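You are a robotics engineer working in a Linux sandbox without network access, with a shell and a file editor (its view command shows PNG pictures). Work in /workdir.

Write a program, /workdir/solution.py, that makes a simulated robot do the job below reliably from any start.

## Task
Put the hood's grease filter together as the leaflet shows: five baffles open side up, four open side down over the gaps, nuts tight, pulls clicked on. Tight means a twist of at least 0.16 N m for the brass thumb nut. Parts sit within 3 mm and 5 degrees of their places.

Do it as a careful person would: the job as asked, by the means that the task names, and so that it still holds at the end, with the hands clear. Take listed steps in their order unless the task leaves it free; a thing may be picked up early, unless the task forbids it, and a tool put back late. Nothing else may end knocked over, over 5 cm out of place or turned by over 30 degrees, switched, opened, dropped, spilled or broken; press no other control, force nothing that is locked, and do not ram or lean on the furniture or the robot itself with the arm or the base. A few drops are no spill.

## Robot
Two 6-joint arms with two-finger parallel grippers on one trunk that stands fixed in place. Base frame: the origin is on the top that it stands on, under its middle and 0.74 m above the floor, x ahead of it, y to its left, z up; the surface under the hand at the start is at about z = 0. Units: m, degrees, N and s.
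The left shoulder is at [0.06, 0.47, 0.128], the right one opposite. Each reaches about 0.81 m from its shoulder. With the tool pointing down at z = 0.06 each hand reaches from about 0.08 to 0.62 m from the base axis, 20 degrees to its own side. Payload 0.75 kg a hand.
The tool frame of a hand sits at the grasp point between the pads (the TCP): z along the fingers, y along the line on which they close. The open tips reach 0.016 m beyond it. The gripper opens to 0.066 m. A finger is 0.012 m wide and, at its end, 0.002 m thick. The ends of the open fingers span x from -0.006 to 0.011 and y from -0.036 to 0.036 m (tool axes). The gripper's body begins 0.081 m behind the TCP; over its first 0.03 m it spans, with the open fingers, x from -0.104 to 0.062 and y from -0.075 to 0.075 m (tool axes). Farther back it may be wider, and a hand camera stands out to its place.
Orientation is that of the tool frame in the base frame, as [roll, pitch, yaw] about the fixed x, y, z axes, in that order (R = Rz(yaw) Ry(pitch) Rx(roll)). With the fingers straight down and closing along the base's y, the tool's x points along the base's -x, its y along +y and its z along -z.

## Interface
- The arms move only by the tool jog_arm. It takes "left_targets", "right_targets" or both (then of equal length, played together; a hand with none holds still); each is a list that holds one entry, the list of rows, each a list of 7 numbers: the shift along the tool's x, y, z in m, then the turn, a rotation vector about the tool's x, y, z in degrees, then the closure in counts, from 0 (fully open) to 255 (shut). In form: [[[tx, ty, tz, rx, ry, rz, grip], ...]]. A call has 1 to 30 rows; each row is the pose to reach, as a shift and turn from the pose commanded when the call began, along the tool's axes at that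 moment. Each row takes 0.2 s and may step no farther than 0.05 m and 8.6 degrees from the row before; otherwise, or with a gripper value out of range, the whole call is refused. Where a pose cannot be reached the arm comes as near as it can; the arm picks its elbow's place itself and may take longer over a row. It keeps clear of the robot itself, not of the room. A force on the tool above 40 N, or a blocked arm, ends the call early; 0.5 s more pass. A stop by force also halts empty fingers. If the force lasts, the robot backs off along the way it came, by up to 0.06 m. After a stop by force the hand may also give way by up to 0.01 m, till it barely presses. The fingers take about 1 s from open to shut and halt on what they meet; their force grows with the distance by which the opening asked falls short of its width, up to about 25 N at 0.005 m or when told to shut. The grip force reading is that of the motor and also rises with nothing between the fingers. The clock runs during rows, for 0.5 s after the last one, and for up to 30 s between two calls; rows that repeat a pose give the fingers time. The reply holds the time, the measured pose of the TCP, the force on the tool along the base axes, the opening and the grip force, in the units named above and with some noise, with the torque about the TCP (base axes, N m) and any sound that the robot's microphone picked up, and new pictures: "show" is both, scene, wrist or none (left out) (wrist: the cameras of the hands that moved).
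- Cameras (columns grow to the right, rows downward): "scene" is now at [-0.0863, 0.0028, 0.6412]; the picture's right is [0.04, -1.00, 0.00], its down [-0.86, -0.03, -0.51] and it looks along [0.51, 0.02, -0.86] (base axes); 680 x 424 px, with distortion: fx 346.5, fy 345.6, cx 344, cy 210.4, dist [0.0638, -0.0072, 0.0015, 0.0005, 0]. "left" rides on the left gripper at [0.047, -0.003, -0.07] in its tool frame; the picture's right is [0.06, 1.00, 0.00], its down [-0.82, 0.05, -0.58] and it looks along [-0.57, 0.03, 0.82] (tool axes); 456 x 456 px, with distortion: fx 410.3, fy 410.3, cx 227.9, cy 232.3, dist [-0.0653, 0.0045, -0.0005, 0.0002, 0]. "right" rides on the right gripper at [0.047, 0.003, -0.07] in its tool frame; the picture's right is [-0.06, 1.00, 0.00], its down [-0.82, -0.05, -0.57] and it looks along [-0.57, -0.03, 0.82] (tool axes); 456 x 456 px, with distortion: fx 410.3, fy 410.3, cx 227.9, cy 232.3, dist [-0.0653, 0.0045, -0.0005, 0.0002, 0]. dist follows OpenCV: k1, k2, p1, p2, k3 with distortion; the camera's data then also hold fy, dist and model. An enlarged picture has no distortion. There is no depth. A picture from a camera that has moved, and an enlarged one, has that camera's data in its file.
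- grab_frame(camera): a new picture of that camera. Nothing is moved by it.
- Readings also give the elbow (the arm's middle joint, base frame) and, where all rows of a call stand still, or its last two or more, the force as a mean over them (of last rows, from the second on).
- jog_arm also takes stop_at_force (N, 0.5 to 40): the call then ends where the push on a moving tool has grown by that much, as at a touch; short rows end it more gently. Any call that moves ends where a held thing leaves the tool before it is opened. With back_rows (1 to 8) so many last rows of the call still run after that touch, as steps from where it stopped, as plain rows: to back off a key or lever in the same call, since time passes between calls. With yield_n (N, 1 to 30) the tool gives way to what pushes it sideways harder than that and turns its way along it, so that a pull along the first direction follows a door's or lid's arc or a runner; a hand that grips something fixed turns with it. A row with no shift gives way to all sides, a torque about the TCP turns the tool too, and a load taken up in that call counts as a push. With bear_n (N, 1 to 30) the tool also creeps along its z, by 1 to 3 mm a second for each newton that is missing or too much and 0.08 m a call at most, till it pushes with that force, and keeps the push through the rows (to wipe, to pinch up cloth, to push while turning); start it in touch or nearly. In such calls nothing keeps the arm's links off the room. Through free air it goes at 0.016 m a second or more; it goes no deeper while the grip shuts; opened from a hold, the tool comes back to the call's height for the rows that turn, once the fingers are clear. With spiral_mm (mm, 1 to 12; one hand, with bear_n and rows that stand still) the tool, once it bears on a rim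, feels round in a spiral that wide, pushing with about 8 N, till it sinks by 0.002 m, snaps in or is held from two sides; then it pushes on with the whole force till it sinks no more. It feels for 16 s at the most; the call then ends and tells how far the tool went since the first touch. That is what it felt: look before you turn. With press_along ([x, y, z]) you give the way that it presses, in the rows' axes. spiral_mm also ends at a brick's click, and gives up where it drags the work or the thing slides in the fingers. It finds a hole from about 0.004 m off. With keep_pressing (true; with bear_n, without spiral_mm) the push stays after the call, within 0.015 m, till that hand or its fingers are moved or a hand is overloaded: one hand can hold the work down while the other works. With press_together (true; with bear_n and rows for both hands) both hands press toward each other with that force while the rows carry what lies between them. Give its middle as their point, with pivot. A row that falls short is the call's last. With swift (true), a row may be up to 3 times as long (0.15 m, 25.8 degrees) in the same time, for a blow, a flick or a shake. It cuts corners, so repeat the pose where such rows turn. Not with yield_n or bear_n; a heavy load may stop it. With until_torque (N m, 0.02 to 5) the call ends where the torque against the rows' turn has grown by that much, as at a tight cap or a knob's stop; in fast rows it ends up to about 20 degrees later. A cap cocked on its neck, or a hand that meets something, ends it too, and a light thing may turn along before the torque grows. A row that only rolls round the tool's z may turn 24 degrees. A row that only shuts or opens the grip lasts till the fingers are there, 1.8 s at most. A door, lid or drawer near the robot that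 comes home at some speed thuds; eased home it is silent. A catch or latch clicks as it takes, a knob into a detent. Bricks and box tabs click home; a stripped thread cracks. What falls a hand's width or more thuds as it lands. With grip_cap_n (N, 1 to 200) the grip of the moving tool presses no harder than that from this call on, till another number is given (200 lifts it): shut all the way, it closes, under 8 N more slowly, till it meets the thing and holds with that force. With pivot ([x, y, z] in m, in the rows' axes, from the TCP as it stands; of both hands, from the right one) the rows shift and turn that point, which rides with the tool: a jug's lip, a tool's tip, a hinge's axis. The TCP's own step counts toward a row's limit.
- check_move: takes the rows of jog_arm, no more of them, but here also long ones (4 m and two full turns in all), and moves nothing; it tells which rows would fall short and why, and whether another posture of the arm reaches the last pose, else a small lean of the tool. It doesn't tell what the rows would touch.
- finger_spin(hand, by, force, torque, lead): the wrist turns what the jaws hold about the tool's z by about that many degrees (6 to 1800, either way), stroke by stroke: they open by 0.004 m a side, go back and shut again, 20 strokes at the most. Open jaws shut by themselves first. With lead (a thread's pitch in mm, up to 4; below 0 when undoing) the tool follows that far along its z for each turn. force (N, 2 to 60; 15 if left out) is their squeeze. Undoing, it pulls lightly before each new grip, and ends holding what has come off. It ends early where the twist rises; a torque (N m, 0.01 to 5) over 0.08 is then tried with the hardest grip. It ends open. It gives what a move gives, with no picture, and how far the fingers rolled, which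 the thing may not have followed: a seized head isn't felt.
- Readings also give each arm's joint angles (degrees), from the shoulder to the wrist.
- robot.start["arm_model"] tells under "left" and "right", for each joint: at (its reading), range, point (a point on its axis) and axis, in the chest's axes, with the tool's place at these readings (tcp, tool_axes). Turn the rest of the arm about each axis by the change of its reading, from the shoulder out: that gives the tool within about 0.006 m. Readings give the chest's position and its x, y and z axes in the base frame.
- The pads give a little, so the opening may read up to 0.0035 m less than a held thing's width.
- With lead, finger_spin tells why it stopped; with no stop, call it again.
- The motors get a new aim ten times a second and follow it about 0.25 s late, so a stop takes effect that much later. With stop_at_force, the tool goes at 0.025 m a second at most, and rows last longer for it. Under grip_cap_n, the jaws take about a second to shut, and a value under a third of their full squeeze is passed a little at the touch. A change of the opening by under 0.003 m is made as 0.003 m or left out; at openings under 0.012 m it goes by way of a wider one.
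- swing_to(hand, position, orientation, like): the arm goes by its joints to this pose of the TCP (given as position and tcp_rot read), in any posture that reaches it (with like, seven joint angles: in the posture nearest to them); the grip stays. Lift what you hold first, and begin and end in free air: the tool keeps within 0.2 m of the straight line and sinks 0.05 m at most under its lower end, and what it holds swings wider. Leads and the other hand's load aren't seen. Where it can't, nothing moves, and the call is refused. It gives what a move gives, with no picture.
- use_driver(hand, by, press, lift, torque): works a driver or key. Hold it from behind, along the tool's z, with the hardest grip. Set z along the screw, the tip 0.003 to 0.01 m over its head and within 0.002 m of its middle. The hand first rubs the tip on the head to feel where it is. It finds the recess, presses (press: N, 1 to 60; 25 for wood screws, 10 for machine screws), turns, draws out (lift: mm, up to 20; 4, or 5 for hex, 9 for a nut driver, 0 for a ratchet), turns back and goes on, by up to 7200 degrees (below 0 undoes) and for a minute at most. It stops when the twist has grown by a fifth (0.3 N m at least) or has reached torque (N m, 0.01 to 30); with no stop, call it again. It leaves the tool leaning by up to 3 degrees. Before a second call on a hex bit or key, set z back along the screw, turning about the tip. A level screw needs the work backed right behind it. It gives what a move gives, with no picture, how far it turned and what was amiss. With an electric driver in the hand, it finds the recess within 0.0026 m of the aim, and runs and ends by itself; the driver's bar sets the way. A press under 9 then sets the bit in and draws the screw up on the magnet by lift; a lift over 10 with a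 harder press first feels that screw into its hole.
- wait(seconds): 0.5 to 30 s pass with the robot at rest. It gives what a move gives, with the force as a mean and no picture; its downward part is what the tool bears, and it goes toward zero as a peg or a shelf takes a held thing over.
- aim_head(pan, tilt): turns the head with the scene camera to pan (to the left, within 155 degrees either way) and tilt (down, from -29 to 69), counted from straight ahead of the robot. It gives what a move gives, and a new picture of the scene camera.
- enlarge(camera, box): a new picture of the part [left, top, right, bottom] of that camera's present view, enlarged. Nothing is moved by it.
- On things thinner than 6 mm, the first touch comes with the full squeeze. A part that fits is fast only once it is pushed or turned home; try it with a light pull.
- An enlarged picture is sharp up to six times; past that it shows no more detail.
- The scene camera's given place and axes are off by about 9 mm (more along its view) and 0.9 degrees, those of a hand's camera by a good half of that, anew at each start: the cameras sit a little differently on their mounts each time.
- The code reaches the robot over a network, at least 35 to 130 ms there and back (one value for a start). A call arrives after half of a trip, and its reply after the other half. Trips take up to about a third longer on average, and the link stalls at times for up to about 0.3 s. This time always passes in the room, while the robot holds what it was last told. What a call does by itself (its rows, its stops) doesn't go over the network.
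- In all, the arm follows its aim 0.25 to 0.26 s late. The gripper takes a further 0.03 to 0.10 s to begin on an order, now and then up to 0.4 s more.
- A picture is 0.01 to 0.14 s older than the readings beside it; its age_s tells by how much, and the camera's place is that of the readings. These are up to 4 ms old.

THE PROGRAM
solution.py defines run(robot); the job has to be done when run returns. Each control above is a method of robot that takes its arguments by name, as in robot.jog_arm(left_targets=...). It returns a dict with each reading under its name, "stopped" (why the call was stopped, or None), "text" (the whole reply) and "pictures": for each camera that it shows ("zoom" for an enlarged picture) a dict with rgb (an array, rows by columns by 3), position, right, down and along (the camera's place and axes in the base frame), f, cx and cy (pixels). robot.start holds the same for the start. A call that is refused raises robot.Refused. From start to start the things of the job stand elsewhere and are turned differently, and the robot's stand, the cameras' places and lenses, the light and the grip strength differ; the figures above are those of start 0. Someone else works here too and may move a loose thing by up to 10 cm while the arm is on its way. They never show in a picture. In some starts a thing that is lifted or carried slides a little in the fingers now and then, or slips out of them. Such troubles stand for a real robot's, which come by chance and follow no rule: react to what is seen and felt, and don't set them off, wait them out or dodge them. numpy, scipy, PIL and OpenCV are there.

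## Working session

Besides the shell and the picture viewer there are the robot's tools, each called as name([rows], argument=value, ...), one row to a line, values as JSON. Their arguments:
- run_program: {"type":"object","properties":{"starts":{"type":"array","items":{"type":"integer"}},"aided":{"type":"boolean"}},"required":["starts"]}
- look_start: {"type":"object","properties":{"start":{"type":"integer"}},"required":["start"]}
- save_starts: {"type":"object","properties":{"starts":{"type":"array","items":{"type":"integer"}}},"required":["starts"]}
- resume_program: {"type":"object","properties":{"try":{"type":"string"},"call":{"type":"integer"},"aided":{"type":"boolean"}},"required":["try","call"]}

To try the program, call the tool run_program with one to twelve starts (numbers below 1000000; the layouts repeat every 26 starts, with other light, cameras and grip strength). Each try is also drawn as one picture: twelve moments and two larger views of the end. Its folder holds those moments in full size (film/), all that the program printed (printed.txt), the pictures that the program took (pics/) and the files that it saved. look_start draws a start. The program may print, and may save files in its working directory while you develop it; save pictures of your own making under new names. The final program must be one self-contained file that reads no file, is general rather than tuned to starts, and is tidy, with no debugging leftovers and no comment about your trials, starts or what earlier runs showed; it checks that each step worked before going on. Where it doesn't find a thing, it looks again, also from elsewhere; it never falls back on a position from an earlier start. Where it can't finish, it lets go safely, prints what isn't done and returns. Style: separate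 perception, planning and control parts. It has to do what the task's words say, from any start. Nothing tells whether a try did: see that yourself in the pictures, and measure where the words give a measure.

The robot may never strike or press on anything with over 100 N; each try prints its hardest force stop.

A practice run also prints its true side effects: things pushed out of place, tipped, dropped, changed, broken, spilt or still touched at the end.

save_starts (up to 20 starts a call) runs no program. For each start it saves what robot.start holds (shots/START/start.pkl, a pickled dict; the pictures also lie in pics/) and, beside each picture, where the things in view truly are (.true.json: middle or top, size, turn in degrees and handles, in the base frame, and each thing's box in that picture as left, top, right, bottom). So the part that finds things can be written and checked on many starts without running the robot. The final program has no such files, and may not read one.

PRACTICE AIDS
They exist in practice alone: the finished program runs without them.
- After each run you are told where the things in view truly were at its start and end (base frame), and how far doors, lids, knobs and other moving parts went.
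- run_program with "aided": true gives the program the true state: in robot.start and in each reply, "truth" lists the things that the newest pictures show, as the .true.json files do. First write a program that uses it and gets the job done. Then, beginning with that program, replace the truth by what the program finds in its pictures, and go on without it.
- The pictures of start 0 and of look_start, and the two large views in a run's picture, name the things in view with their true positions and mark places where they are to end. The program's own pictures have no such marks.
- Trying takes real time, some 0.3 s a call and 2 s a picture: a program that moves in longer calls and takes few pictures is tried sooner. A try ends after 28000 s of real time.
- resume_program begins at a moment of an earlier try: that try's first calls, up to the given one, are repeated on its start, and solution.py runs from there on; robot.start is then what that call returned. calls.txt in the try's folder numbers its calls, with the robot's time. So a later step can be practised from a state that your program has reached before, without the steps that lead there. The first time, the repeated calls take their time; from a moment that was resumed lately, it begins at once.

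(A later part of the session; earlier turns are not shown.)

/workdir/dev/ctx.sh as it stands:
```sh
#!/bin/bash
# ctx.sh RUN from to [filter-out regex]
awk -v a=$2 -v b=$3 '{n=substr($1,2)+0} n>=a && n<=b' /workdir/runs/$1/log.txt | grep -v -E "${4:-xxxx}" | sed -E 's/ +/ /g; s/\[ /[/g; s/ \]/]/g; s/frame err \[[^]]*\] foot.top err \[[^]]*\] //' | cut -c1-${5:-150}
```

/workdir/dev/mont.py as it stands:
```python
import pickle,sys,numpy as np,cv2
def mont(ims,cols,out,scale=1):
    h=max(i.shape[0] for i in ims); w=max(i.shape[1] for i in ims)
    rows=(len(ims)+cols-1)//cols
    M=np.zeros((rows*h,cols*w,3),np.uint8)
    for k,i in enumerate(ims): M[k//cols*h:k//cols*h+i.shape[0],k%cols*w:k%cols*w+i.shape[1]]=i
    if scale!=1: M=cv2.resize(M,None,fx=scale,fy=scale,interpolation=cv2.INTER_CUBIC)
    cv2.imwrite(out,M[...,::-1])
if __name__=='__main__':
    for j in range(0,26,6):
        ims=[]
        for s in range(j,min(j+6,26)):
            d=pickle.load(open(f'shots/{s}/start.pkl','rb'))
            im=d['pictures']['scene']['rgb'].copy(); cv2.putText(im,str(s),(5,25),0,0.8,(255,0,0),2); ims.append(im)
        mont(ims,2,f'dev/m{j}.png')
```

```bash
cd /workdir; dev/ctx.sh 032_start28 601 2000 'misfit|dq|ok w|ok H|open r 36' 130 | head -170
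```

```text
[601 798s] slid r 109 [-0.9 -1.5 4. 0.1 -0.1 0.1] [-5. -7. -3.]
[601 798s] CK real 58 cpu 1 open [3, 2]
[601 798s] UPRIGHT right [-168. 168.]
[604 803s] NO w frame 0.20 ext 125 u 3.5 [-17.5 3.8 0.4 0. 0.1 -0.7] of 0.12/-42 0.20/-32 (#1)
[605 803s] NO H frame 0.31 ext 271 u 3.6 [-7.8 -14.9 0. 0. -0. -1.6] of 0.22/-43 0.31/-28 (#1)
[605 803s] SETBACK the frame isn't where it was
[606 805s] slid r 161 [0.7 -0.7 3.5 2.5 -2.3 -0.1] [9. 11. 3.]
[606 805s] CK real 70 cpu 2 open [3, 2]
[610 814s] try frame (315 59 0.0 yaw -8.0 tilt 0.0)
[610 814s] CK real 91 cpu 4 open [3, 2]
[610 814s] UPRIGHT right [-168. 168.]
[614 827s] slid r 82 [0.8 -0.3 1.4 0. 0.2 -0.1] [-0. 1. 2.]
[616 829s] slid r 65 [1.5 -0.8 0.8 0.2 -0.3 0.] [1. 1. 2.]
[617 830s] open r 0 -> 24.8 [-3. -3. 4.] [-1.4 1.2 -1.2 -0.1 0.1 0.1]
[618 833s] roll 102 twist 0.06 
[618 833s] stroke from turns 0.00 twist 0.00
[620 835s] slid r 72 [-1.1 0.5 -0.7 -0.4 0.2 0.1] [-1. -1. -4.]
[622 839s] slid r 61 [-0.3 -1.1 -2.9 -0.4 0.1 0.1] [-2. -2. 1.]
[623 840s] slid r 63 [0.2 -0.1 -0.9 -0.2 0.1 0.1] [1. 0. -3.]
[624 842s] open r 0 -> 24.7 [6. 6. -1.] [-0.3 0.4 0.5 0.2 0. 0.]
[625 845s] roll 102 twist 0.05 
[625 845s] stroke from turns 0.75 twist 0.00
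[627 847s] slid r 71 [0.4 0.2 1.3 0.1 0.1 -0.1] [-0. -0. -3.]
[629 852s] slid r 67 [-0.2 0.3 3.5 0.2 -0. -0.1] [1. 0. 2.]
[630 853s] slid r 62 [0.4 -0.5 -1.4 -0.1 -0.1 -0.1] [-2. -2. 0.]
[631 854s] open r 0 -> 24.2 [-0. 0. 4.] [-0.1 0.8 -0.2 0.1 -0. 0.]
[632 857s] roll 102 twist 0.06 
[632 857s] stroke from turns 1.50 twist 0.00
[634 859s] slid r 67 [-1. 0.4 -1.5 0.1 0.2 0.1] [1. 2. -3.]
[637 864s] slid r 63 [-0.4 0.9 0.3 0.3 0.1 0.] [1. 0. 2.]
[638 865s] open r 0 -> 23.2 [-1. -1. 4.] [0.4 -0.9 -1.7 -0.1 0.2 -0.1]
[639 868s] roll 102 twist 0.03 
[639 868s] stroke from turns 2.25 twist 0.00
[641 871s] slid r 66 [1.1 -0.5 -2.7 -0.1 0.2 0.1] [0. -1. -3.]
[643 875s] slid r 62 [0.8 -0.1 0.2 -0.2 0. 0.] [-1. -1. 2.]
[644 876s] open r 0 -> 23.2 [2. 2. 7.] [-0.5 0.9 -1.2 0. -0.2 0.1]
[645 879s] roll 102 twist 0.02 
[645 879s] stroke from turns 3.00 twist 0.00
[647 882s] slid r 68 [-0.6 0.1 -1.4 -0.1 0. 0.1] [0. -0. -4.]
[649 886s] slid r 62 [-0.7 0.8 0.2 0.4 -0.1 0.] [3. 4. 2.]
[650 887s] open r 0 -> 23.2 [1. 1. 2.] [0.8 -0.6 -0.3 -0.2 -0.1 -0.1]
[651 890s] roll 102 twist 0.08 
[651 890s] stroke from turns 3.75 twist 0.00
[653 892s] slid r 69 [-0.1 -0.2 0.3 -0.3 0.3 0.1] [-0. -1. -3.]
[656 897s] slid r 62 [-0.2 -0.1 0.9 -0. -0. 0.1] [1. 1. 2.]
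[657 898s] open r 0 -> 23.2 [-3. -4. 4.] [-0.1 0. -0.4 -0.2 -0.1 0.1]
[658 901s] roll 102 twist 0.04 
[658 901s] stroke from turns 4.50 twist 0.00
[660 903s] slid r 66 [-0.3 -0.5 -2.6 -0.3 0.1 0.1] [1. 2. -3.]
[662 908s] slid r 59 [-1. -0.5 -1.6 -0.4 0.2 -0.1] [-2. -1. 1.]
[663 909s] open r 0 -> 23.2 [1. 2. 6.] [0.2 0.1 -1.1 0.1 -0.1 0.]
[664 914s] STOPPED jog_arm stopped in row 24 (right hand): the torque grew by the amount asked; the commanded pose is now the meas
[664 914s] TEXT jog_arm ['stopped in row 24 (right hand): the torque grew by the amount asked; the commanded pose is now the measu
[664 914s] roll 57 twist -0.21 STOP
[667 918s] tightened 0.29 friction 0.05
[667 918s] stroke from turns 5.25 twist 0.29
[669 920s] slid r 113 [1.9 1.5 7.7 1.1 -0.9 1.3] [0. 1. -3.]
[671 920s] TRUTH nut err [-0.4 -0.4 0.] true rel [104. -117. 40.] yaw -125.0 -99.0 tilt 0
[671 920s] CK real 376 cpu 6 open [2, 2]
[675 928s] CK real 389 cpu 6 open [2, 2]
[675 928s] PICK thumb nut [-121. 100.] right (610 -252 6.5 yaw 165.0 tilt 1.0) grip [8.7 0. 11. 0. 22.5 0.] 0.7s
[678 936s] try thumb nut (610 -252 6.5 yaw 165.0 tilt 1.0)
[679 938s] slid r 46 [0.9 0. 0.8 0.3 -0.2 0.1] [-7. -2. 1.]
[681 940s] slid r 19 [0.6 0.3 1.3 0.2 0. 0.2] [-7. -3. 1.]
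[682 941s] open r 0 -> 23.2 [-5. -3. 0.] [2.5 0.2 1.2 0.1 -0.3 -0.1]
[683 943s] slid r 102 [1. -0.1 -3.1 -0.1 0.1 0.1] [0. 0. -3.]
[684 943s] NO w frame 0.00 ext 0 u 0.0 [0. 0. 0. 0. 0. 0.] of 0.00/-0 (#0)
[684 943s] TRUTH nut err [-1.4 -1.7 -0.] true rel [297. -310. 90.] yaw 143.0 -99.0 tilt 0
[684 943s] CK real 417 cpu 7 open [2, 2]
[684 943s] MOVE set down right (182 -96 6.5 yaw -45.0 tilt 0.0) held [7.1 0.2 11.9 -0. 22.6 0.] 0.5s
[687 951s] TRUTH nut err [-0.5 -0.9 -1.] true rel [-129. -154. 82.] yaw -67.0 -99.0 tilt 1
[688 953s] slid r 30 [-0.5 1.5 0.1 0.1 0.1 0.3] [1. 1. 1.]
[690 953s] TRUTH nut err [-1.9 -0. -0.] true rel [-129. -154. 19.] yaw -67.0 -99.0 tilt 1
[691 955s] slid r 18 [0.1 0.9 1. 0.1 -0. 0.] [0. 0. 4.]
[692 956s] open r 33 -> 32.9 [2. 2. 5.] [1.9 1.9 1.1 0.5 -0.1 -0.6]
[693 958s] slid r 105 [-0.2 0.8 -0.5 -0.1 -0. -0.1] [-1. -0. -4.]
[693 958s] CK real 453 cpu 8 open [2, 2]
[693 958s] PICK thumb nut [121. 100.] left (182 -96 6.5 yaw 75.0 tilt 0.0) grip [5.7 0. 12.9 0. 7.5 0.] 0.7s
[697 971s] try thumb nut (182 -96 6.5 yaw 75.0 tilt 0.0)
[698 972s] slid l 55 [-0.5 0.3 6.5 -0.5 -0.1 -0.1] [0. -0. 2.]
[700 974s] slid l 21 [-0.1 1. 2. -0.1 -0.3 -0.1] [-1. 2. 2.]
[701 975s] open l 0 -> 24.7 [-1. 6. 2.] [-0.3 1. 0.6 -0.1 -0.3 -0.2]
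[702 977s] slid l 103 [-0.5 0.4 -1.5 0.1 -0.1 0.1] [0. -2. -4.]
[703 977s] TRUTH nut err [-1.1 0.4 0.] true rel [-129. -156. 90.] yaw -67.0 -99.0 tilt 0
[703 977s] CK real 488 cpu 10 open [2, 2]
[703 977s] MOVE seat left (447 140 46.9 yaw -38.7 tilt 0.1) held [5.6 0.1 14. -0.1 7. 0.] 0.5s
[705 982s] TRUTH nut err [2.3 -0.4 -1.8] true rel [134. 80. 89.] yaw 179.0 -99.0 tilt 0
[706 984s] slid l 72 [-1.2 -0. -2. 0.3 0.3 -0.] [8. -6. 0.]
[708 984s] TRUTH nut err [1.3 0.1 -1.4] true rel [131. 82. 60.] yaw 180.0 -99.0 tilt 0
[709 986s] slid l 77 [-0.9 -0.7 2.7 0.1 0. -0.] [-6. 5. -1.]
[710 986s] TRUTH nut err [2.3 -0.5 -0.6] true rel [133. 80. 64.] yaw 179.0 -99.0 tilt 0
[711 988s] slid l 72 [-1.4 -1.3 -2.2 -0.3 0.2 -0.2] [9. -7. 1.]
[712 988s] TRUTH nut err [1.7 0.2 -0.7] true rel [132. 79. 59.] yaw 179.0 -99.0 tilt 0
[713 989s] slid l 73 [-0.6 -0.4 -1.7 0. -0.1 -0.1] [4. -2. -3.]
[714 989s] TRUTH nut err [2.4 -0.6 -1.3] true rel [132. 81. 60.] yaw 179.0 -99.0 tilt 0
[715 991s] slid l 63 [0.2 -0.1 3.4 -0.2 -0.1 0.1] [0. 0. 3.]
[716 991s] TRUTH nut err [2.2 -0.1 -1.] true rel [133. 81. 50.] yaw 180.0 -99.0 tilt 1
[717 992s] open l 33 -> 32.8 [-1. 1. 1.] [-0.2 0.2 1.3 -0.1 0. 0.1]
[718 994s] slid l 106 [-0.6 0.2 1. -0. 0.2 0.] [1. -0. -3.]
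[720 994s] TRUTH nut err [1.2 -0.3 -1.] true rel [134. 81. 47.] yaw 178.0 -99.0 tilt 0
[720 994s] CK real 536 cpu 13 open [2, 2]
[720 994s] UPRIGHT left [-168. 168.]
[724 1003s] slid l 84 [1.2 0.6 3.5 -0.2 -0.2 -0.2] [0. -0. 2.]
[725 1004s] slid l 82 [0.4 0.5 1.4 -0.2 -0.1 0.4] [0. 1. 3.]
[727 1006s] slid l 64 [-0.1 0.2 0.2 0. -0.1 0.2] [-0. -0. 2.]
[728 1006s] open l 0 -> 24.7 [-1. 1. 5.] [-0. 0.2 -0.6 0. 0. -0.1]
[729 1009s] roll 102 twist 0.02 
[729 1009s] stroke from turns 0.00 twist 0.00
[730 1010s] open l 36 -> 35.8 [1. -0. 1.] [-0.7 0.5 -2.9 0.1 0.2 -0.3]
[731 1012s] slid l 69 [-0.7 0.4 -2.1 0.2 0.4 -0.2] [2. -1. -4.]
[733 1016s] slid l 63 [-1.1 -0.4 -0.2 -0.2 -0. -0.4] [0. 0. 2.]
[734 1017s] open l 0 -> 24.6 [-3. 4. 3.] [0.5 0.6 -1. 0.1 -0. 0.]
[735 1020s] roll 102 twist 0.02 
[735 1020s] stroke from turns 0.75 twist 0.00
[736 1021s] open l 36 -> 35.6 [-4. 2. -1.] [-0.1 1.3 -2.9 0.4 0.2 0.5]
[737 1022s] slid l 68 [0.7 0.6 -2.4 0.5 0.4 0.2] [2. -1. -3.]
[739 1026s] slid l 63 [-0.7 -0.3 0.1 0. 0.2 -0.2] [-1. 0. 2.]
[740 1028s] open l 0 -> 24.5 [-3. 1. 4.] [0. 0.3 -1.3 0.1 0.1 -0.]
[741 1030s] roll 102 twist 0.07 
[741 1030s] stroke from turns 1.50 twist 0.00
[742 1031s] open l 36 -> 36.2 [-3. 2. -0.] [0.2 1.3 -3.1 0.4 0.1 0.5]
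[743 1033s] slid l 67 [0.1 0.2 -3.4 0.3 0.3 -0.] [2. -1. -3.]
[746 1037s] slid l 62 [0.2 0.2 -0. -0.2 -0.1 -0.] [-1. 1. 2.]
[747 1038s] open l 0 -> 23.2 [-1. 1. 4.] [-0.5 0. -1.1 0.2 0.1 -0.1]
[748 1041s] roll 102 twist -0.01 
[748 1041s] stroke from turns 2.25 twist 0.00
[749 1042s] open l 36 -> 36.1 [0. -1. 2.] [-0.2 0.5 -2.2 0.4 -0.1 -0.1]
[750 1043s] slid l 65 [0.6 -0.1 -2.5 0.4 0.1 -0.] [1. -0. -4.]
[752 1047s] slid l 62 [0.4 -0.2 -0.2 0.2 0.2 0.] [0. 1. 2.]
[753 1048s] open l 0 -> 23.2 [1. -0. 6.] [0.1 -0.2 -1.2 -0. -0.1 -0.1]
[754 1051s] roll 102 twist 0.01 
[754 1051s] stroke from turns 3.00 twist 0.00
[755 1052s] open l 36 -> 36.1 [-2. 2. 1.] [0.7 1.8 -2.1 -0. 0. 0.2]
[756 1053s] slid l 66 [0.6 1.5 -2.8 0.1 0.2 0.3] [3. -2. -4.]
[758 1058s] slid l 61 [0.3 0.8 -0.9 -0.1 -0.1 0.] [0. -0. 2.]
[759 1058s] open l 0 -> 23.2 [1. -1. 4.] [-0.1 -0.4 -0.2 0.1 -0.2 0.1]
[760 1062s] roll 102 twist 0.07 
[760 1062s] stroke from turns 3.75 twist 0.00
[761 1062s] open l 36 -> 36.1 [0. 0. 2.] [-0.4 0.2 -0.9 0.2 -0.1 0.2]
[762 1064s] slid l 65 [-0.4 0.1 -2.5 0.3 0.1 0.3] [1. -1. -3.]
[765 1068s] slid l 62 [0.6 0.1 1.2 -0.1 -0.2 -0.] [1. 0. 3.]
[766 1070s] open l 0 -> 23.2 [1. -0. 5.] [-0.2 0. -0.3 0.1 0.1 0.]
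[767 1072s] roll 102 twist 0.00 
[767 1072s] stroke from turns 4.50 twist 0.00
[768 1073s] open l 36 -> 36.1 [-3. 2. 1.] [-0.3 1. -2.7 0.5 0.1 0.3]
[769 1075s] slid l 63 [0.3 0.5 -3.4 0.6 0.3 0.2] [2. -2. -3.]
[771 1079s] slid l 60 [-0.4 -0. -0.9 0.1 0.1 0.1] [0. 1. 2.]
[772 1080s] open l 0 -> 23.2 [-3. 3. 4.] [0.5 0.5 -1. 0.1 -0. 0.]
[773 1086s] roll 102 twist -0.02 
[773 1086s] stroke from turns 5.25 twist 0.00
[774 1087s] open l 36 -> 36.1 [2. -1. 2.] [0.6 0.5 -2.3 -0.1 -0.1 0.]
[775 1088s] slid l 64 [0.3 0.7 -2.4 0.1 0.2 0.1] [1. -1. -4.]
[777 1092s] slid l 61 [-0.5 -1. 0.4 0.1 0.2 0.] [0. -0. 3.]
[778 1093s] open l 0 -> 23.2 [1. -2. 5.] [0.8 1. -1.6 -0. -0.3 -0.]
[779 1094s] STOPPED jog_arm stopped in row 5 (left hand): the torque grew by the amount asked; the commanded pose is now the measu
[779 1094s] TEXT jog_arm ['stopped in row 5 (left hand): the torque grew by the amount asked; the commanded pose is now the measur
[779 1094s] roll -135 twist -0.14 STOP
[782 1098s] tightened 0.28 friction 0.02
[782 1098s] stroke from turns 6.00 twist 0.28
[783 1099s] open l 36 -> 36.1 [1. -2. -2.] [-0.3 1.4 -1.3 0.3 -0.1 1.6]
[784 1101s] slid l 110 [1.4 0.4 4.8 -0.1 -0.9 1.9] [3. -0. -3.]
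[786 1101s] TRUTH nut err [1.5 0.8 -1.4] true rel [134. 80. 40.] yaw 156.0 -99.0 tilt 0
[786 1101s] CK real 807 cpu 15 open [1, 2]
[786 1101s] PICK thumb nut [-121. 100.] right (606 -359 6.6 yaw 165.0 tilt 1.0) grip [10. 0. 9.8 0. 30. -0.] 0.6s
[791 1115s] try thumb nut (606 -359 6.6 yaw 165.0 tilt 1.0)
[792 1117s] slid r 44 [1.5 0.5 1.8 0.1 -0.1 0.1] [-6. -2. 1.]
[794 1118s] slid r 18 [0.9 0.8 1.7 0.2 -0.2 0.1] [-8. -1. 3.]
[795 1120s] open r 0 -> 23.9 [-5. -1. 3.] [2.2 -1.6 1.6 0.3 -0.4 -0.1]
[796 1122s] slid r 102 [1. -1.3 -2.8 0.1 0.3 -0.3] [1. 0. -4.]
[797 1122s] NO w frame 0.00 ext 0 u 0.0 [0. 0. 0. 0. 0. 0.] of 0.00/-0 (#0)
```

```bash
cd /workdir; ls; ls runs | tail -15; wc -l src/*.py; cat solution.py | head -50; cat dev/load.py
```

```text
a.png
dev
pics
runs
shots
solution.py
src
src_025
start0
025_start0
025_start27
025_start28
025_start30
025_start35
025_start36
025_start37
025_start38
026_start28
027_start28
028_start28
029_start35
030_start28
031_start28
032_start28
   219 src/a_geometry.py
   219 src/b_models.py
   199 src/c_fit.py
   178 src/d_belief.py
   192 src/e_eyes.py
   237 src/f_finder.py
   304 src/g_planner.py
   140 src/h_arm.py
   401 src/i_skills.py
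   187 src/j_job.py
  2276 total
exec(open('/workdir/dev/load.py').read())
def run(robot):
    instrument(robot); Dbg.stop=lambda job:Dbg.n>=3
    job=restore('025_start28',578); Dbg.calls=587
    s=job.skills; link=s.link; link.reply=robot.start
    job.fastening=Fastening(s); job.finder.lost=[]
    for h in job.bench.hands.values(): h.read(robot.start)
    job.eyes.wide=View(link.call('grab_frame',camera='scene')['pictures']['scene']); job.eyes.head.nominal=job.eyes.wide.reported
    arm=s.arms['right']; arm.lose_track(); arm.closure=255
    def rep(tag):
        r=link.reply; log(tag,'q',(arm.hand.joints/DEG).round(1),'tip',P(arm.hand.pose()),'w',r['right_gripper_width'],'F',np.round(r['right_force']),'T',r['right_ft_torque'])
    try:
        arm.open_to(0.036)
        for k in range(4):
            arm._jog([np.r_[0,0,-0.008,0,0,0]]); rep('up')
        arm.open_to(0.06); rep('wide')
        for k in range(6):
            if arm.hand.pose()[2,3]>0.085: break
            arm._jog([np.r_[arm.hand.reading[:3,:3].T@np.array([-0.004,-0.004,0.008]),0,0,0]]); rep('up')
        arm.lose_track()
        s.rise('right',0.0)
        job.work(); job.finish(); log('END')
    except Halt: log('HALT')
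    except Exception:
        log('CRASH',traceback.format_exc()); raise
"""exec this to get the src modules plus debugging helpers (they live in module 'sol', so that states can be pickled)"""
import glob,os,sys,types
sys.path.insert(0,'/workdir/dev')
sol=sys.modules['sol']=types.ModuleType('sol')
for _f in sorted(glob.glob('/workdir/src/[a-z]_*.py'))+['/workdir/dev/helpers.py']: exec(compile(open(_f).read(),_f,'exec'),sol.__dict__)
globals().update({k:v for k,v in sol.__dict__.items() if not k.startswith('__') and k!='run'})
```

```bash
cd /workdir; cat dev/helpers.py
```

```text
import glob,os,sys,time,pickle,traceback
from mont import mont
np.set_printoptions(suppress=True,linewidth=200,precision=2)
def mmd(g): return np.r_[g[:3]*1000,g[3:]/DEG].round(1)
def P(T): return '(%.0f %.0f %.1f yaw %.1f tilt %.1f)'%(*T[:3,3]*1000,heading(T)/DEG,math.acos(np.clip(T[2,2],-1,1))/DEG)
def draw(fit,k=1,im=None):
    if im is None: im=cv2.resize(fit.view.rgb,None,fx=k,fy=k,interpolation=cv2.INTER_CUBIC)
    if len(fit.chosen) and hasattr(fit,'found') and len(fit.found)==len(fit.chosen):
        for u,v,f in zip(fit.pixels(fit.unknowns,-0.0003),fit.pixels(fit.unknowns,0.0003),fit.found):
            cv2.line(im,tuple((((u+.5)*k-.5)*16).astype(int)),tuple((((v+.5)*k-.5)*16).astype(int)),(0,255,0) if f>.5 else (255,0,0),1,cv2.LINE_AA,4)
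    return im
def save(name,im): cv2.imwrite(name,np.ascontiguousarray(im[...,::-1]))
NAMES={id(k.shape):k.name.split()[-1] for k in KINDS}
class Dbg:
    n=0; t0=time.time(); calls=0; time=0; file=None; view=None; im=None; name=None; row=0; robot=None; fits=[]; stop=None; truth=[]; truth_at=-1; moves=0; frame=None
class Halt(BaseException): pass
Thing.pinned=False; Seat.turns=0.0; Finder.lost=[]; Job.troubled=None
def log(*a):
    if Dbg.file is None: Dbg.file=open('log.txt','a')
    print('[%d %.0fs]'%(Dbg.calls,Dbg.time),*a,file=Dbg.file,flush=True)
SHARED={k:v for k,v in globals().items() if isinstance(v,(Shape,Kind))}
class _P(pickle.Pickler):
    def persistent_id(self,o):
        if isinstance(o,(Shape,Kind)):
            for k,v in SHARED.items():
                if v is o: return k
        if o is Dbg.robot and o is not None: return 'robot'
        if isinstance(o,np.ndarray) and o.shape==(8000,4,4): return 'meet'
class _U(pickle.Unpickler):
    def persistent_load(self,k):
        if k=='meet': return Planner(type('B',(),{'hands':0})).meeting_poses
        return Dbg.robot if k=='robot' else SHARED[k]
def checkpoint(job):
    os.makedirs('ck',exist_ok=True)
    w=job.eyes.wide; keep=(w.rgb,w.log,w._maps); w.rgb=w.log=None; w._maps={}
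    l=job.eyes.link; r=l.reply; l.reply={k:v for k,v in r.items() if k!='pictures'}
    with open('ck/%04d.pkl'%Dbg.calls,'wb') as f: _P(f).dump(job)
    w.rgb,w.log,w._maps=keep; l.reply=r
def restore(run,call):
    with open('/workdir/runs/%s/ck/%04d.pkl'%(run,call),'rb') as f: state=_U(f).load()
    Dbg.calls=call
    return state
def wrap_method(cls,name,before=None,after=None):
    f0=getattr(cls,name)
    def f(self,*a,**k):
        if before: before(self,*a,**k)
        t=time.time(); r=f0(self,*a,**k)
        if after: after(self,r,time.time()-t,*a,**k)
        return r
    f.__name__=name; setattr(cls,name,f)
def F(arm): return np.array(arm.link.reply[arm.side+'_force']).round(0)
def instrument(robot,pics=True):
    Dbg.robot=robot
    os.makedirs('fits',exist_ok=True)
    def fitted(self,f,dt,view,camera,body,shape,blockers):
        f.name=body.kind.name.split()[-1] if hasattr(body,'kind') else 'fingers'; f.ch=mmd(offset(inv(f.place(np.zeros(6)))@f.place(f.unknowns)))
        f.im=draw(f) if pics else None
        if Dbg.view is not view: Dbg.view,Dbg.im,Dbg.name,Dbg.row=view,view.rgb.copy(),'fits/%04d%s.jpg'%(Dbg.calls,'H' if view.size[0]>460 else ''),0
        Dbg.fits.append(f)
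    wrap_method(Belief,'fit',after=fitted)
    def show(f,tag):
        log('   ',tag,'H' if f.view.size[0]>460 else 'w',f.name,'%.2f%s ext %.0f u %.1f'%(f.support,'/p%.2f'%f.pinned*(f.name in('baffle','bar')),f.extent,norm(f.unknowns)),f.ch,'of',' '.join('%.2f/%.0f'%(g.support,g.merit) for g in Dbg.fits),'(#%d)'%[g is f for g in Dbg.fits].index(True)); Dbg.fits=[]
        if pics:
            m=(f.im!=f.view.rgb).any(2); Dbg.im[m]=f.im[m]; Dbg.row+=1
            cv2.putText(Dbg.im,'c%d %s %s %.2f'%(Dbg.calls,tag,f.name,f.support),(4,14+13*Dbg.row),0,0.4,(255,255,0),1); cv2.imwrite(Dbg.name,Dbg.im[...,::-1],[cv2.IMWRITE_JPEG_QUALITY,90])
    wrap_method(Belief,'accept',before=lambda self,f:show(f,'ok'))
    def flush(*a,**k):
        if Dbg.fits: show(max(Dbg.fits,key=lambda f:f.merit),'NO')
    for c,n in ((Eyes,'see'),(Eyes,'see_fingers'),(Finder,'confirm'),(Finder,'_verify'),(Finder,'in_seat')): wrap_method(c,n,after=flush)
    wrap_method(Finder,'_best',before=lambda self,v,t,places,*a:(flush(),log('  try',t.kind.name,P(places[0]))))
    c0=Link.call
    def call(self,name,**kw):
        flush()
        try: r=c0(self,name,**kw)
        except Exception as e:
            log('REFUSED',name,e); raise
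        Dbg.calls+=1; Dbg.time=r.get('time',Dbg.time)
        if r.get('truth') and name in('enlarge','grab_frame'):
            tr=r['truth']; tr=tr['things'] if isinstance(tr,dict) else tr
            if Dbg.truth_at!=Dbg.moves: Dbg.truth=[]
            Dbg.truth=Dbg.truth+tr; Dbg.truth_at=Dbg.moves
        if name in('jog_arm','swing_to'): Dbg.moves+=1
        if r.get('stopped'): log('STOPPED',name,r['stopped'])
        extra=[l for l in r['text'].split('\n') if not l.startswith(('time','left_','right_','chest','head pan','left joints','right joints','stops so far'))]
        if extra and name not in('enlarge','grab_frame','check_move','aim_head','swing_to'): log('TEXT',name,extra)
        return r
    Link.call=call
    def versus(self,r,dt,side,thing,*a):
        if Dbg.truth_at!=Dbg.moves: return
        key=thing.kind.name.split()[-1]; p=thing.pose()[:3,3]*1000
        c=[t for t in Dbg.truth if key in t['name']]
        Dbg.frame=next((t for t in Dbg.truth if 'frame' in t['name']),Dbg.frame)
        if not c or not Dbg.frame: return
        t=min(c,key=lambda t:norm(np.array(t['centre'])*1000-p))
        fe=self.frame.pose()[:3,3]*1000-np.array(Dbg.frame['centre'])*[1000,1000,0]
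        z=carry(thing.pose(),thing.shape.corners)[:,2]*1000
        log('  TRUTH',key,'err',(p-np.array(t['centre'])*1000-fe).round(1),'frame err',fe.round(1),'foot/top err',(np.array([z.min(),z.max()])-np.array(t['foot_top_z'])*1000).round(1),'true rel',((np.array(t['centre'])-Dbg.frame['centre'])*1000+[0,0,25]).round(),'yaw',t['yaw'],Dbg.frame['yaw'],'tilt',t['tilt'])
    wrap_method(Skills,'watch',after=versus); wrap_method(Skills,'inspect',after=versus); wrap_method(Fastening,'_stroke',after=lambda self,r,dt,arm,seat,*a:log('  stroke from turns %.2f twist %.2f'%(seat.turns,r)))
    def world(self,*a,**k):
        for t in self.bench.things: log('  thing',t.kind.name,P(t.pose()) if t.found else 'MISSING')
    wrap_method(Job,'survey',after=world)
    def step(self):
        checkpoint(self); log('CK real %.0f cpu %.0f'%(time.time()-Dbg.t0,time.process_time()),'open',[len(s) for s in self.open_seats()])
        if Dbg.stop and Dbg.stop(self): raise Halt
    for n in ('advance','survey','draw_frame'): wrap_method(Job,n,before=step)
    wrap_method(Job,'calibrate',after=lambda self,r,dt,s:log('calibrated',s,self.bench.belief.mean[self.bench.hands[s].zeros]/DEG,'cam',mmd(self.bench.belief.mean[self.bench.hands[s].camera.block]),'head',mmd(self.bench.belief.mean[self.eyes.head.block])))
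    wrap_method(Job,'recover',before=lambda self:(log('SETBACK',sys.exc_info()[1]),setattr(Dbg,'n',Dbg.n+1)))
    wrap_method(Planner,'next_pick',after=lambda self,r,dt,*a:log('PICK',r[0].name,(r[0].place[:2,3]*1000),r[2],P(r[4]),'grip',mmd(offset(inv(r[4])@r[3]@turn(Y,math.pi))),'%.1fs'%dt))
    wrap_method(Planner,'next_move',after=lambda self,r,dt,s,t,seat:log('MOVE',r[0],s,P(r[1][0] if r[0]=='pass' else r[1]),'held',mmd(offset(inv(t.local())@turn(Y,math.pi))),*(['then',mmd(offset(r[1][2]@turn(Y,math.pi)))] if r[0]=='pass' else []),'%.1fs'%dt))
    wrap_method(Planner,'frame_pull',after=lambda self,r,dt:log('PULL FRAME',r and (r[0],r[2]*1000)))
    wrap_method(Planner,'upright_hand',after=lambda self,r,dt,*a:log('UPRIGHT',r[0],np.degrees(r[1])))
    wrap_method(Thing,'misfit',after=lambda self,r,dt,T:log('  misfit %.1f %.1f'%(r[0]*1000,r[1]*1000),mmd(gap(T,self.pose()))))
    wrap_method(Arm,'learn_sag',before=lambda self:log('  dq',self.side[0],(self.hand.joints-self.goal)/DEG,'bias',self.bias/DEG))
    wrap_method(Arm,'open_to',after=lambda self,r,dt,w:log('  open',self.side[0],'%.0f -> %.1f'%(w*1000,self.hand.opening*1000),F(self),mmd(gap(self.intended(),self.hand.pose()))))
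    wrap_method(Arm,'slide',after=lambda self,r,dt,*a,**k:log('  slid',self.side[0],'%.0f'%(self.hand.pose()[2,3]*1000),mmd(gap(a[-1],self.hand.pose())),F(self)))
    wrap_method(Arm,'roll',after=lambda self,r,dt,a,*b,**k:a>0 and log('  roll %.0f'%(self.goal[5]/DEG),'twist %.2f'%self.twist(),'STOP'*r))
    wrap_method(Fastening,'_tighten',after=lambda self,r,dt,*a:log('  tightened %.2f'%r,'friction %.2f'%a[2]))
def dev_run(robot,resume=None,stop=None):
    instrument(robot); Dbg.stop=stop
    try:
        job=restore(*resume) if resume else Job(robot)
        job.work(); job.finish(); log('END real %.0f'%(time.time()-Dbg.t0),[len(s) for s in job.open_seats()])
    except Halt: log('HALT')
    except Exception:
        log('CRASH',traceback.format_exc()); raise
DOWN=rot(Y*math.pi)
def down(x,y,z,yaw=0,lean=0): return pose((x,y,z),rot(Z*yaw*DEG)@rot(-Y*lean*DEG)@DOWN)
```

```bash
cd /workdir; dev/ctx.sh 032_start28 797 2000 'misfit|dq|ok w|ok H|open . 36|roll|stroke' 150 | tail -60; cat runs/032_start28/printed.txt | tail -5
```

```text
[896 1280s] open r 32 -> 32.3 [1. 1. 2.] [0.9 -0.1 1.3 0. -0.3 0.1]
[897 1281s] slid r 103 [0.6 -0.3 -2. -0.5 0.1 -0.] [0. 2. -3.]
[899 1281s] TRUTH pull err [0.3 0.8 0.] true rel [-21. -134. 43.] yaw 143.0 -99.0 tilt 0
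[899 1281s] CK real 1252 cpu 24 open [2]
[899 1281s] UPRIGHT right [-168. 168.]
[902 1285s] slid r 89 [1.6 -0.4 1. 0.2 -0.2 0.1] [0. 1. 2.]
[904 1286s] slid r 80 [0.8 -0.8 0.2 -0.3 0.1 -0.4] [1. 1. 2.]
[905 1288s] slid r 75 [1.7 0.7 5.7 0.4 -0.4 -0.1] [1. 0. 16.]
[906 1289s] TEXT jog_arm ['heard: snap']
[906 1289s] slid r 74 [0.9 0.2 8. 0.4 -0.4 -0.1] [-2. -4. 19.]
[907 1290s] slid r 92 [0.1 -0.9 -1.5 -0.2 0.1 -0.1] [1. 0. -3.]
[908 1292s] slid r 103 [0.3 -0.9 -2.4 -0.3 0.1 -0.] [1. 1. -3.]
[908 1292s] CK real 1279 cpu 25 open [1]
[908 1292s] PICK pull [0. 135.] right (292 -385 23.1 yaw 15.0 tilt 1.4) grip [4. 0. 16. 0. -0. 0.] 0.6s
[910 1295s] try pull (292 -385 23.1 yaw 15.0 tilt 1.4)
[911 1297s] slid r 69 [0.4 -0.1 -0.3 -0.1 -0. -0.1] [1. -1. 3.]
[913 1298s] slid r 40 [-0.1 -0.6 0.8 0. -0. 0.1] [1. -1. 2.]
[914 1300s] open r 0 -> 22.6 [0. -0. 3.] [-0.7 -0.7 -0.3 -0. 0.3 0.1]
[915 1301s] slid r 104 [-0.6 -0.7 -1.4 -0.1 0.2 0.1] [0. 0. -3.]
[916 1301s] NO w frame 0.00 ext 0 u 0.0 [0. 0. 0. 0. 0. 0.] of 0.00/-0 (#0)
[916 1301s] TRUTH pull err [-0.1 -0.7 1.1] true rel [-20. -444. 88.] yaw -72.0 -99.0 tilt 0
[916 1301s] CK real 1301 cpu 26 open [1]
[916 1301s] MOVE set down right (182 -96 14.0 yaw 75.0 tilt 0.0) held [3. 0.1 14.5 0.2 -0.8 0.] 0.5s
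[918 1305s] TRUTH pull err [-1.5 0.4 1.] true rel [-131. -158. 88.] yaw -11.0 -99.0 tilt 2
[919 1307s] slid r 41 [0.1 -0.5 0.7 0.4 0.3 0.1] [1. 2. 2.]
[921 1307s] NO H pull 0.00 ext 0 u 0.0 [0. 0. 0. 0. 0. 0.] of 0.00/-0 (#0)
[921 1307s] TRUTH pull err [-1.4 0.1 1.4] true rel [-130. -156. 25.] yaw -12.0 -99.0 tilt 3
[922 1309s] slid r 30 [1.5 -1.6 2.1 0. -0.2 -0.] [0. -1. 11.]
[923 1310s] open r 32 -> 32.5 [0. 0. 2.] [1.6 -1.4 -0.4 0.1 -0.3 0.]
[924 1312s] slid r 103 [1.2 -0.9 -1.9 -0.3 -0.1 0.] [0. 0. -4.]
[924 1312s] CK real 1330 cpu 27 open [1]
[924 1312s] PICK pull [0. 135.] left (182 -96 14.0 yaw -135.0 tilt 0.0) grip [2.5 0. 16.4 -0. -7.5 0.] 0.6s
[928 1325s] try pull (182 -96 14.0 yaw -135.0 tilt 0.0)
[929 1327s] slid l 60 [1.2 1.1 0.4 -0.2 0.2 0.1] [-0. 0. 2.]
[931 1328s] slid l 31 [-0.5 -0.7 0.3 0.1 0. -0.] [0. 0. 2.]
[932 1330s] open l 0 -> 22.2 [0. 3. 4.] [-0.8 -0.5 -0.3 0. 0. 0.1]
[933 1331s] slid l 106 [-0.3 -0.6 0.5 -0. -0.1 -0.] [-2. 11. -3.]
[934 1331s] TRUTH pull err [-1.5 -0.3 1.8] true rel [-128. -156. 90.] yaw -11.0 -99.0 tilt 0
[934 1331s] CK real 1370 cpu 28 open [1]
[934 1331s] MOVE seat left (334 192 43.0 yaw -39.0 tilt 0.2) held [3.2 0.2 14.3 0. -9.6 -0.] 0.5s
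[936 1336s] TRUTH pull err [-0. 0.2 1.7] true rel [23. 132. 86.] yaw 85.0 -99.0 tilt 3
[937 1338s] slid l 72 [0.3 -1.4 1.1 -0. -0. -0.1] [1. -0. 1.]
[939 1338s] NO H pull 0.00 ext 0 u 0.0 [0. 0. 0. 0. 0. 0.] of 0.00/-0 (#0)
[939 1338s] TRUTH pull err [-0.1 0.1 1.7] true rel [22. 132. 56.] yaw 84.0 -99.0 tilt 3
[940 1340s] slid l 71 [-0.2 -0.7 -0.6 0.1 0.2 -0.] [4. -4. -0.]
[941 1340s] TRUTH pull err [0.4 -0.1 1.3] true rel [21. 133. 55.] yaw 84.0 -99.0 tilt 3
[942 1342s] slid l 58 [0.6 -0.9 2.8 -0.3 -0.5 -0.2] [-0. -0. 7.]
[943 1342s] TRUTH pull err [-0.4 0.1 1.6] true rel [22. 133. 44.] yaw 86.0 -99.0 tilt 6
[944 1343s] open l 32 -> 32.4 [0. 0. 2.] [0. -0.3 0.3 -0.1 -0.2 -0.2]
[945 1344s] slid l 104 [-0.2 0.3 -0.8 0.3 0. 0.2] [1. -1. -4.]
[947 1344s] TRUTH pull err [0.3 0.7 1.3] true rel [21. 133. 43.] yaw 86.0 -99.0 tilt 0
[947 1344s] CK real 1411 cpu 30 open [1]
[947 1344s] UPRIGHT left [-168. 168.]
[950 1348s] slid l 88 [-0.8 -0.3 0.5 -0.1 -0.3 -0.1] [0. 0. 3.]
[952 1350s] slid l 81 [0.1 0. 0.7 -0.1 -0. 0.2] [1. -0. 2.]
[953 1351s] TEXT jog_arm ['heard: snap']
[953 1351s] slid l 74 [0.9 -0.7 4.5 -0.4 -0.3 0.2] [-2. 3. 16.]
[954 1353s] slid l 92 [0.4 0.7 -1.6 0.3 0.1 0.3] [1. -1. -3.]
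[955 1354s] slid l 103 [0.5 0.9 -2.2 0.6 0.4 0.3] [1. -1. -4.]
[956 1358s] END
Trying again: the frame isn't where it was.
The grease filter is put together.
```

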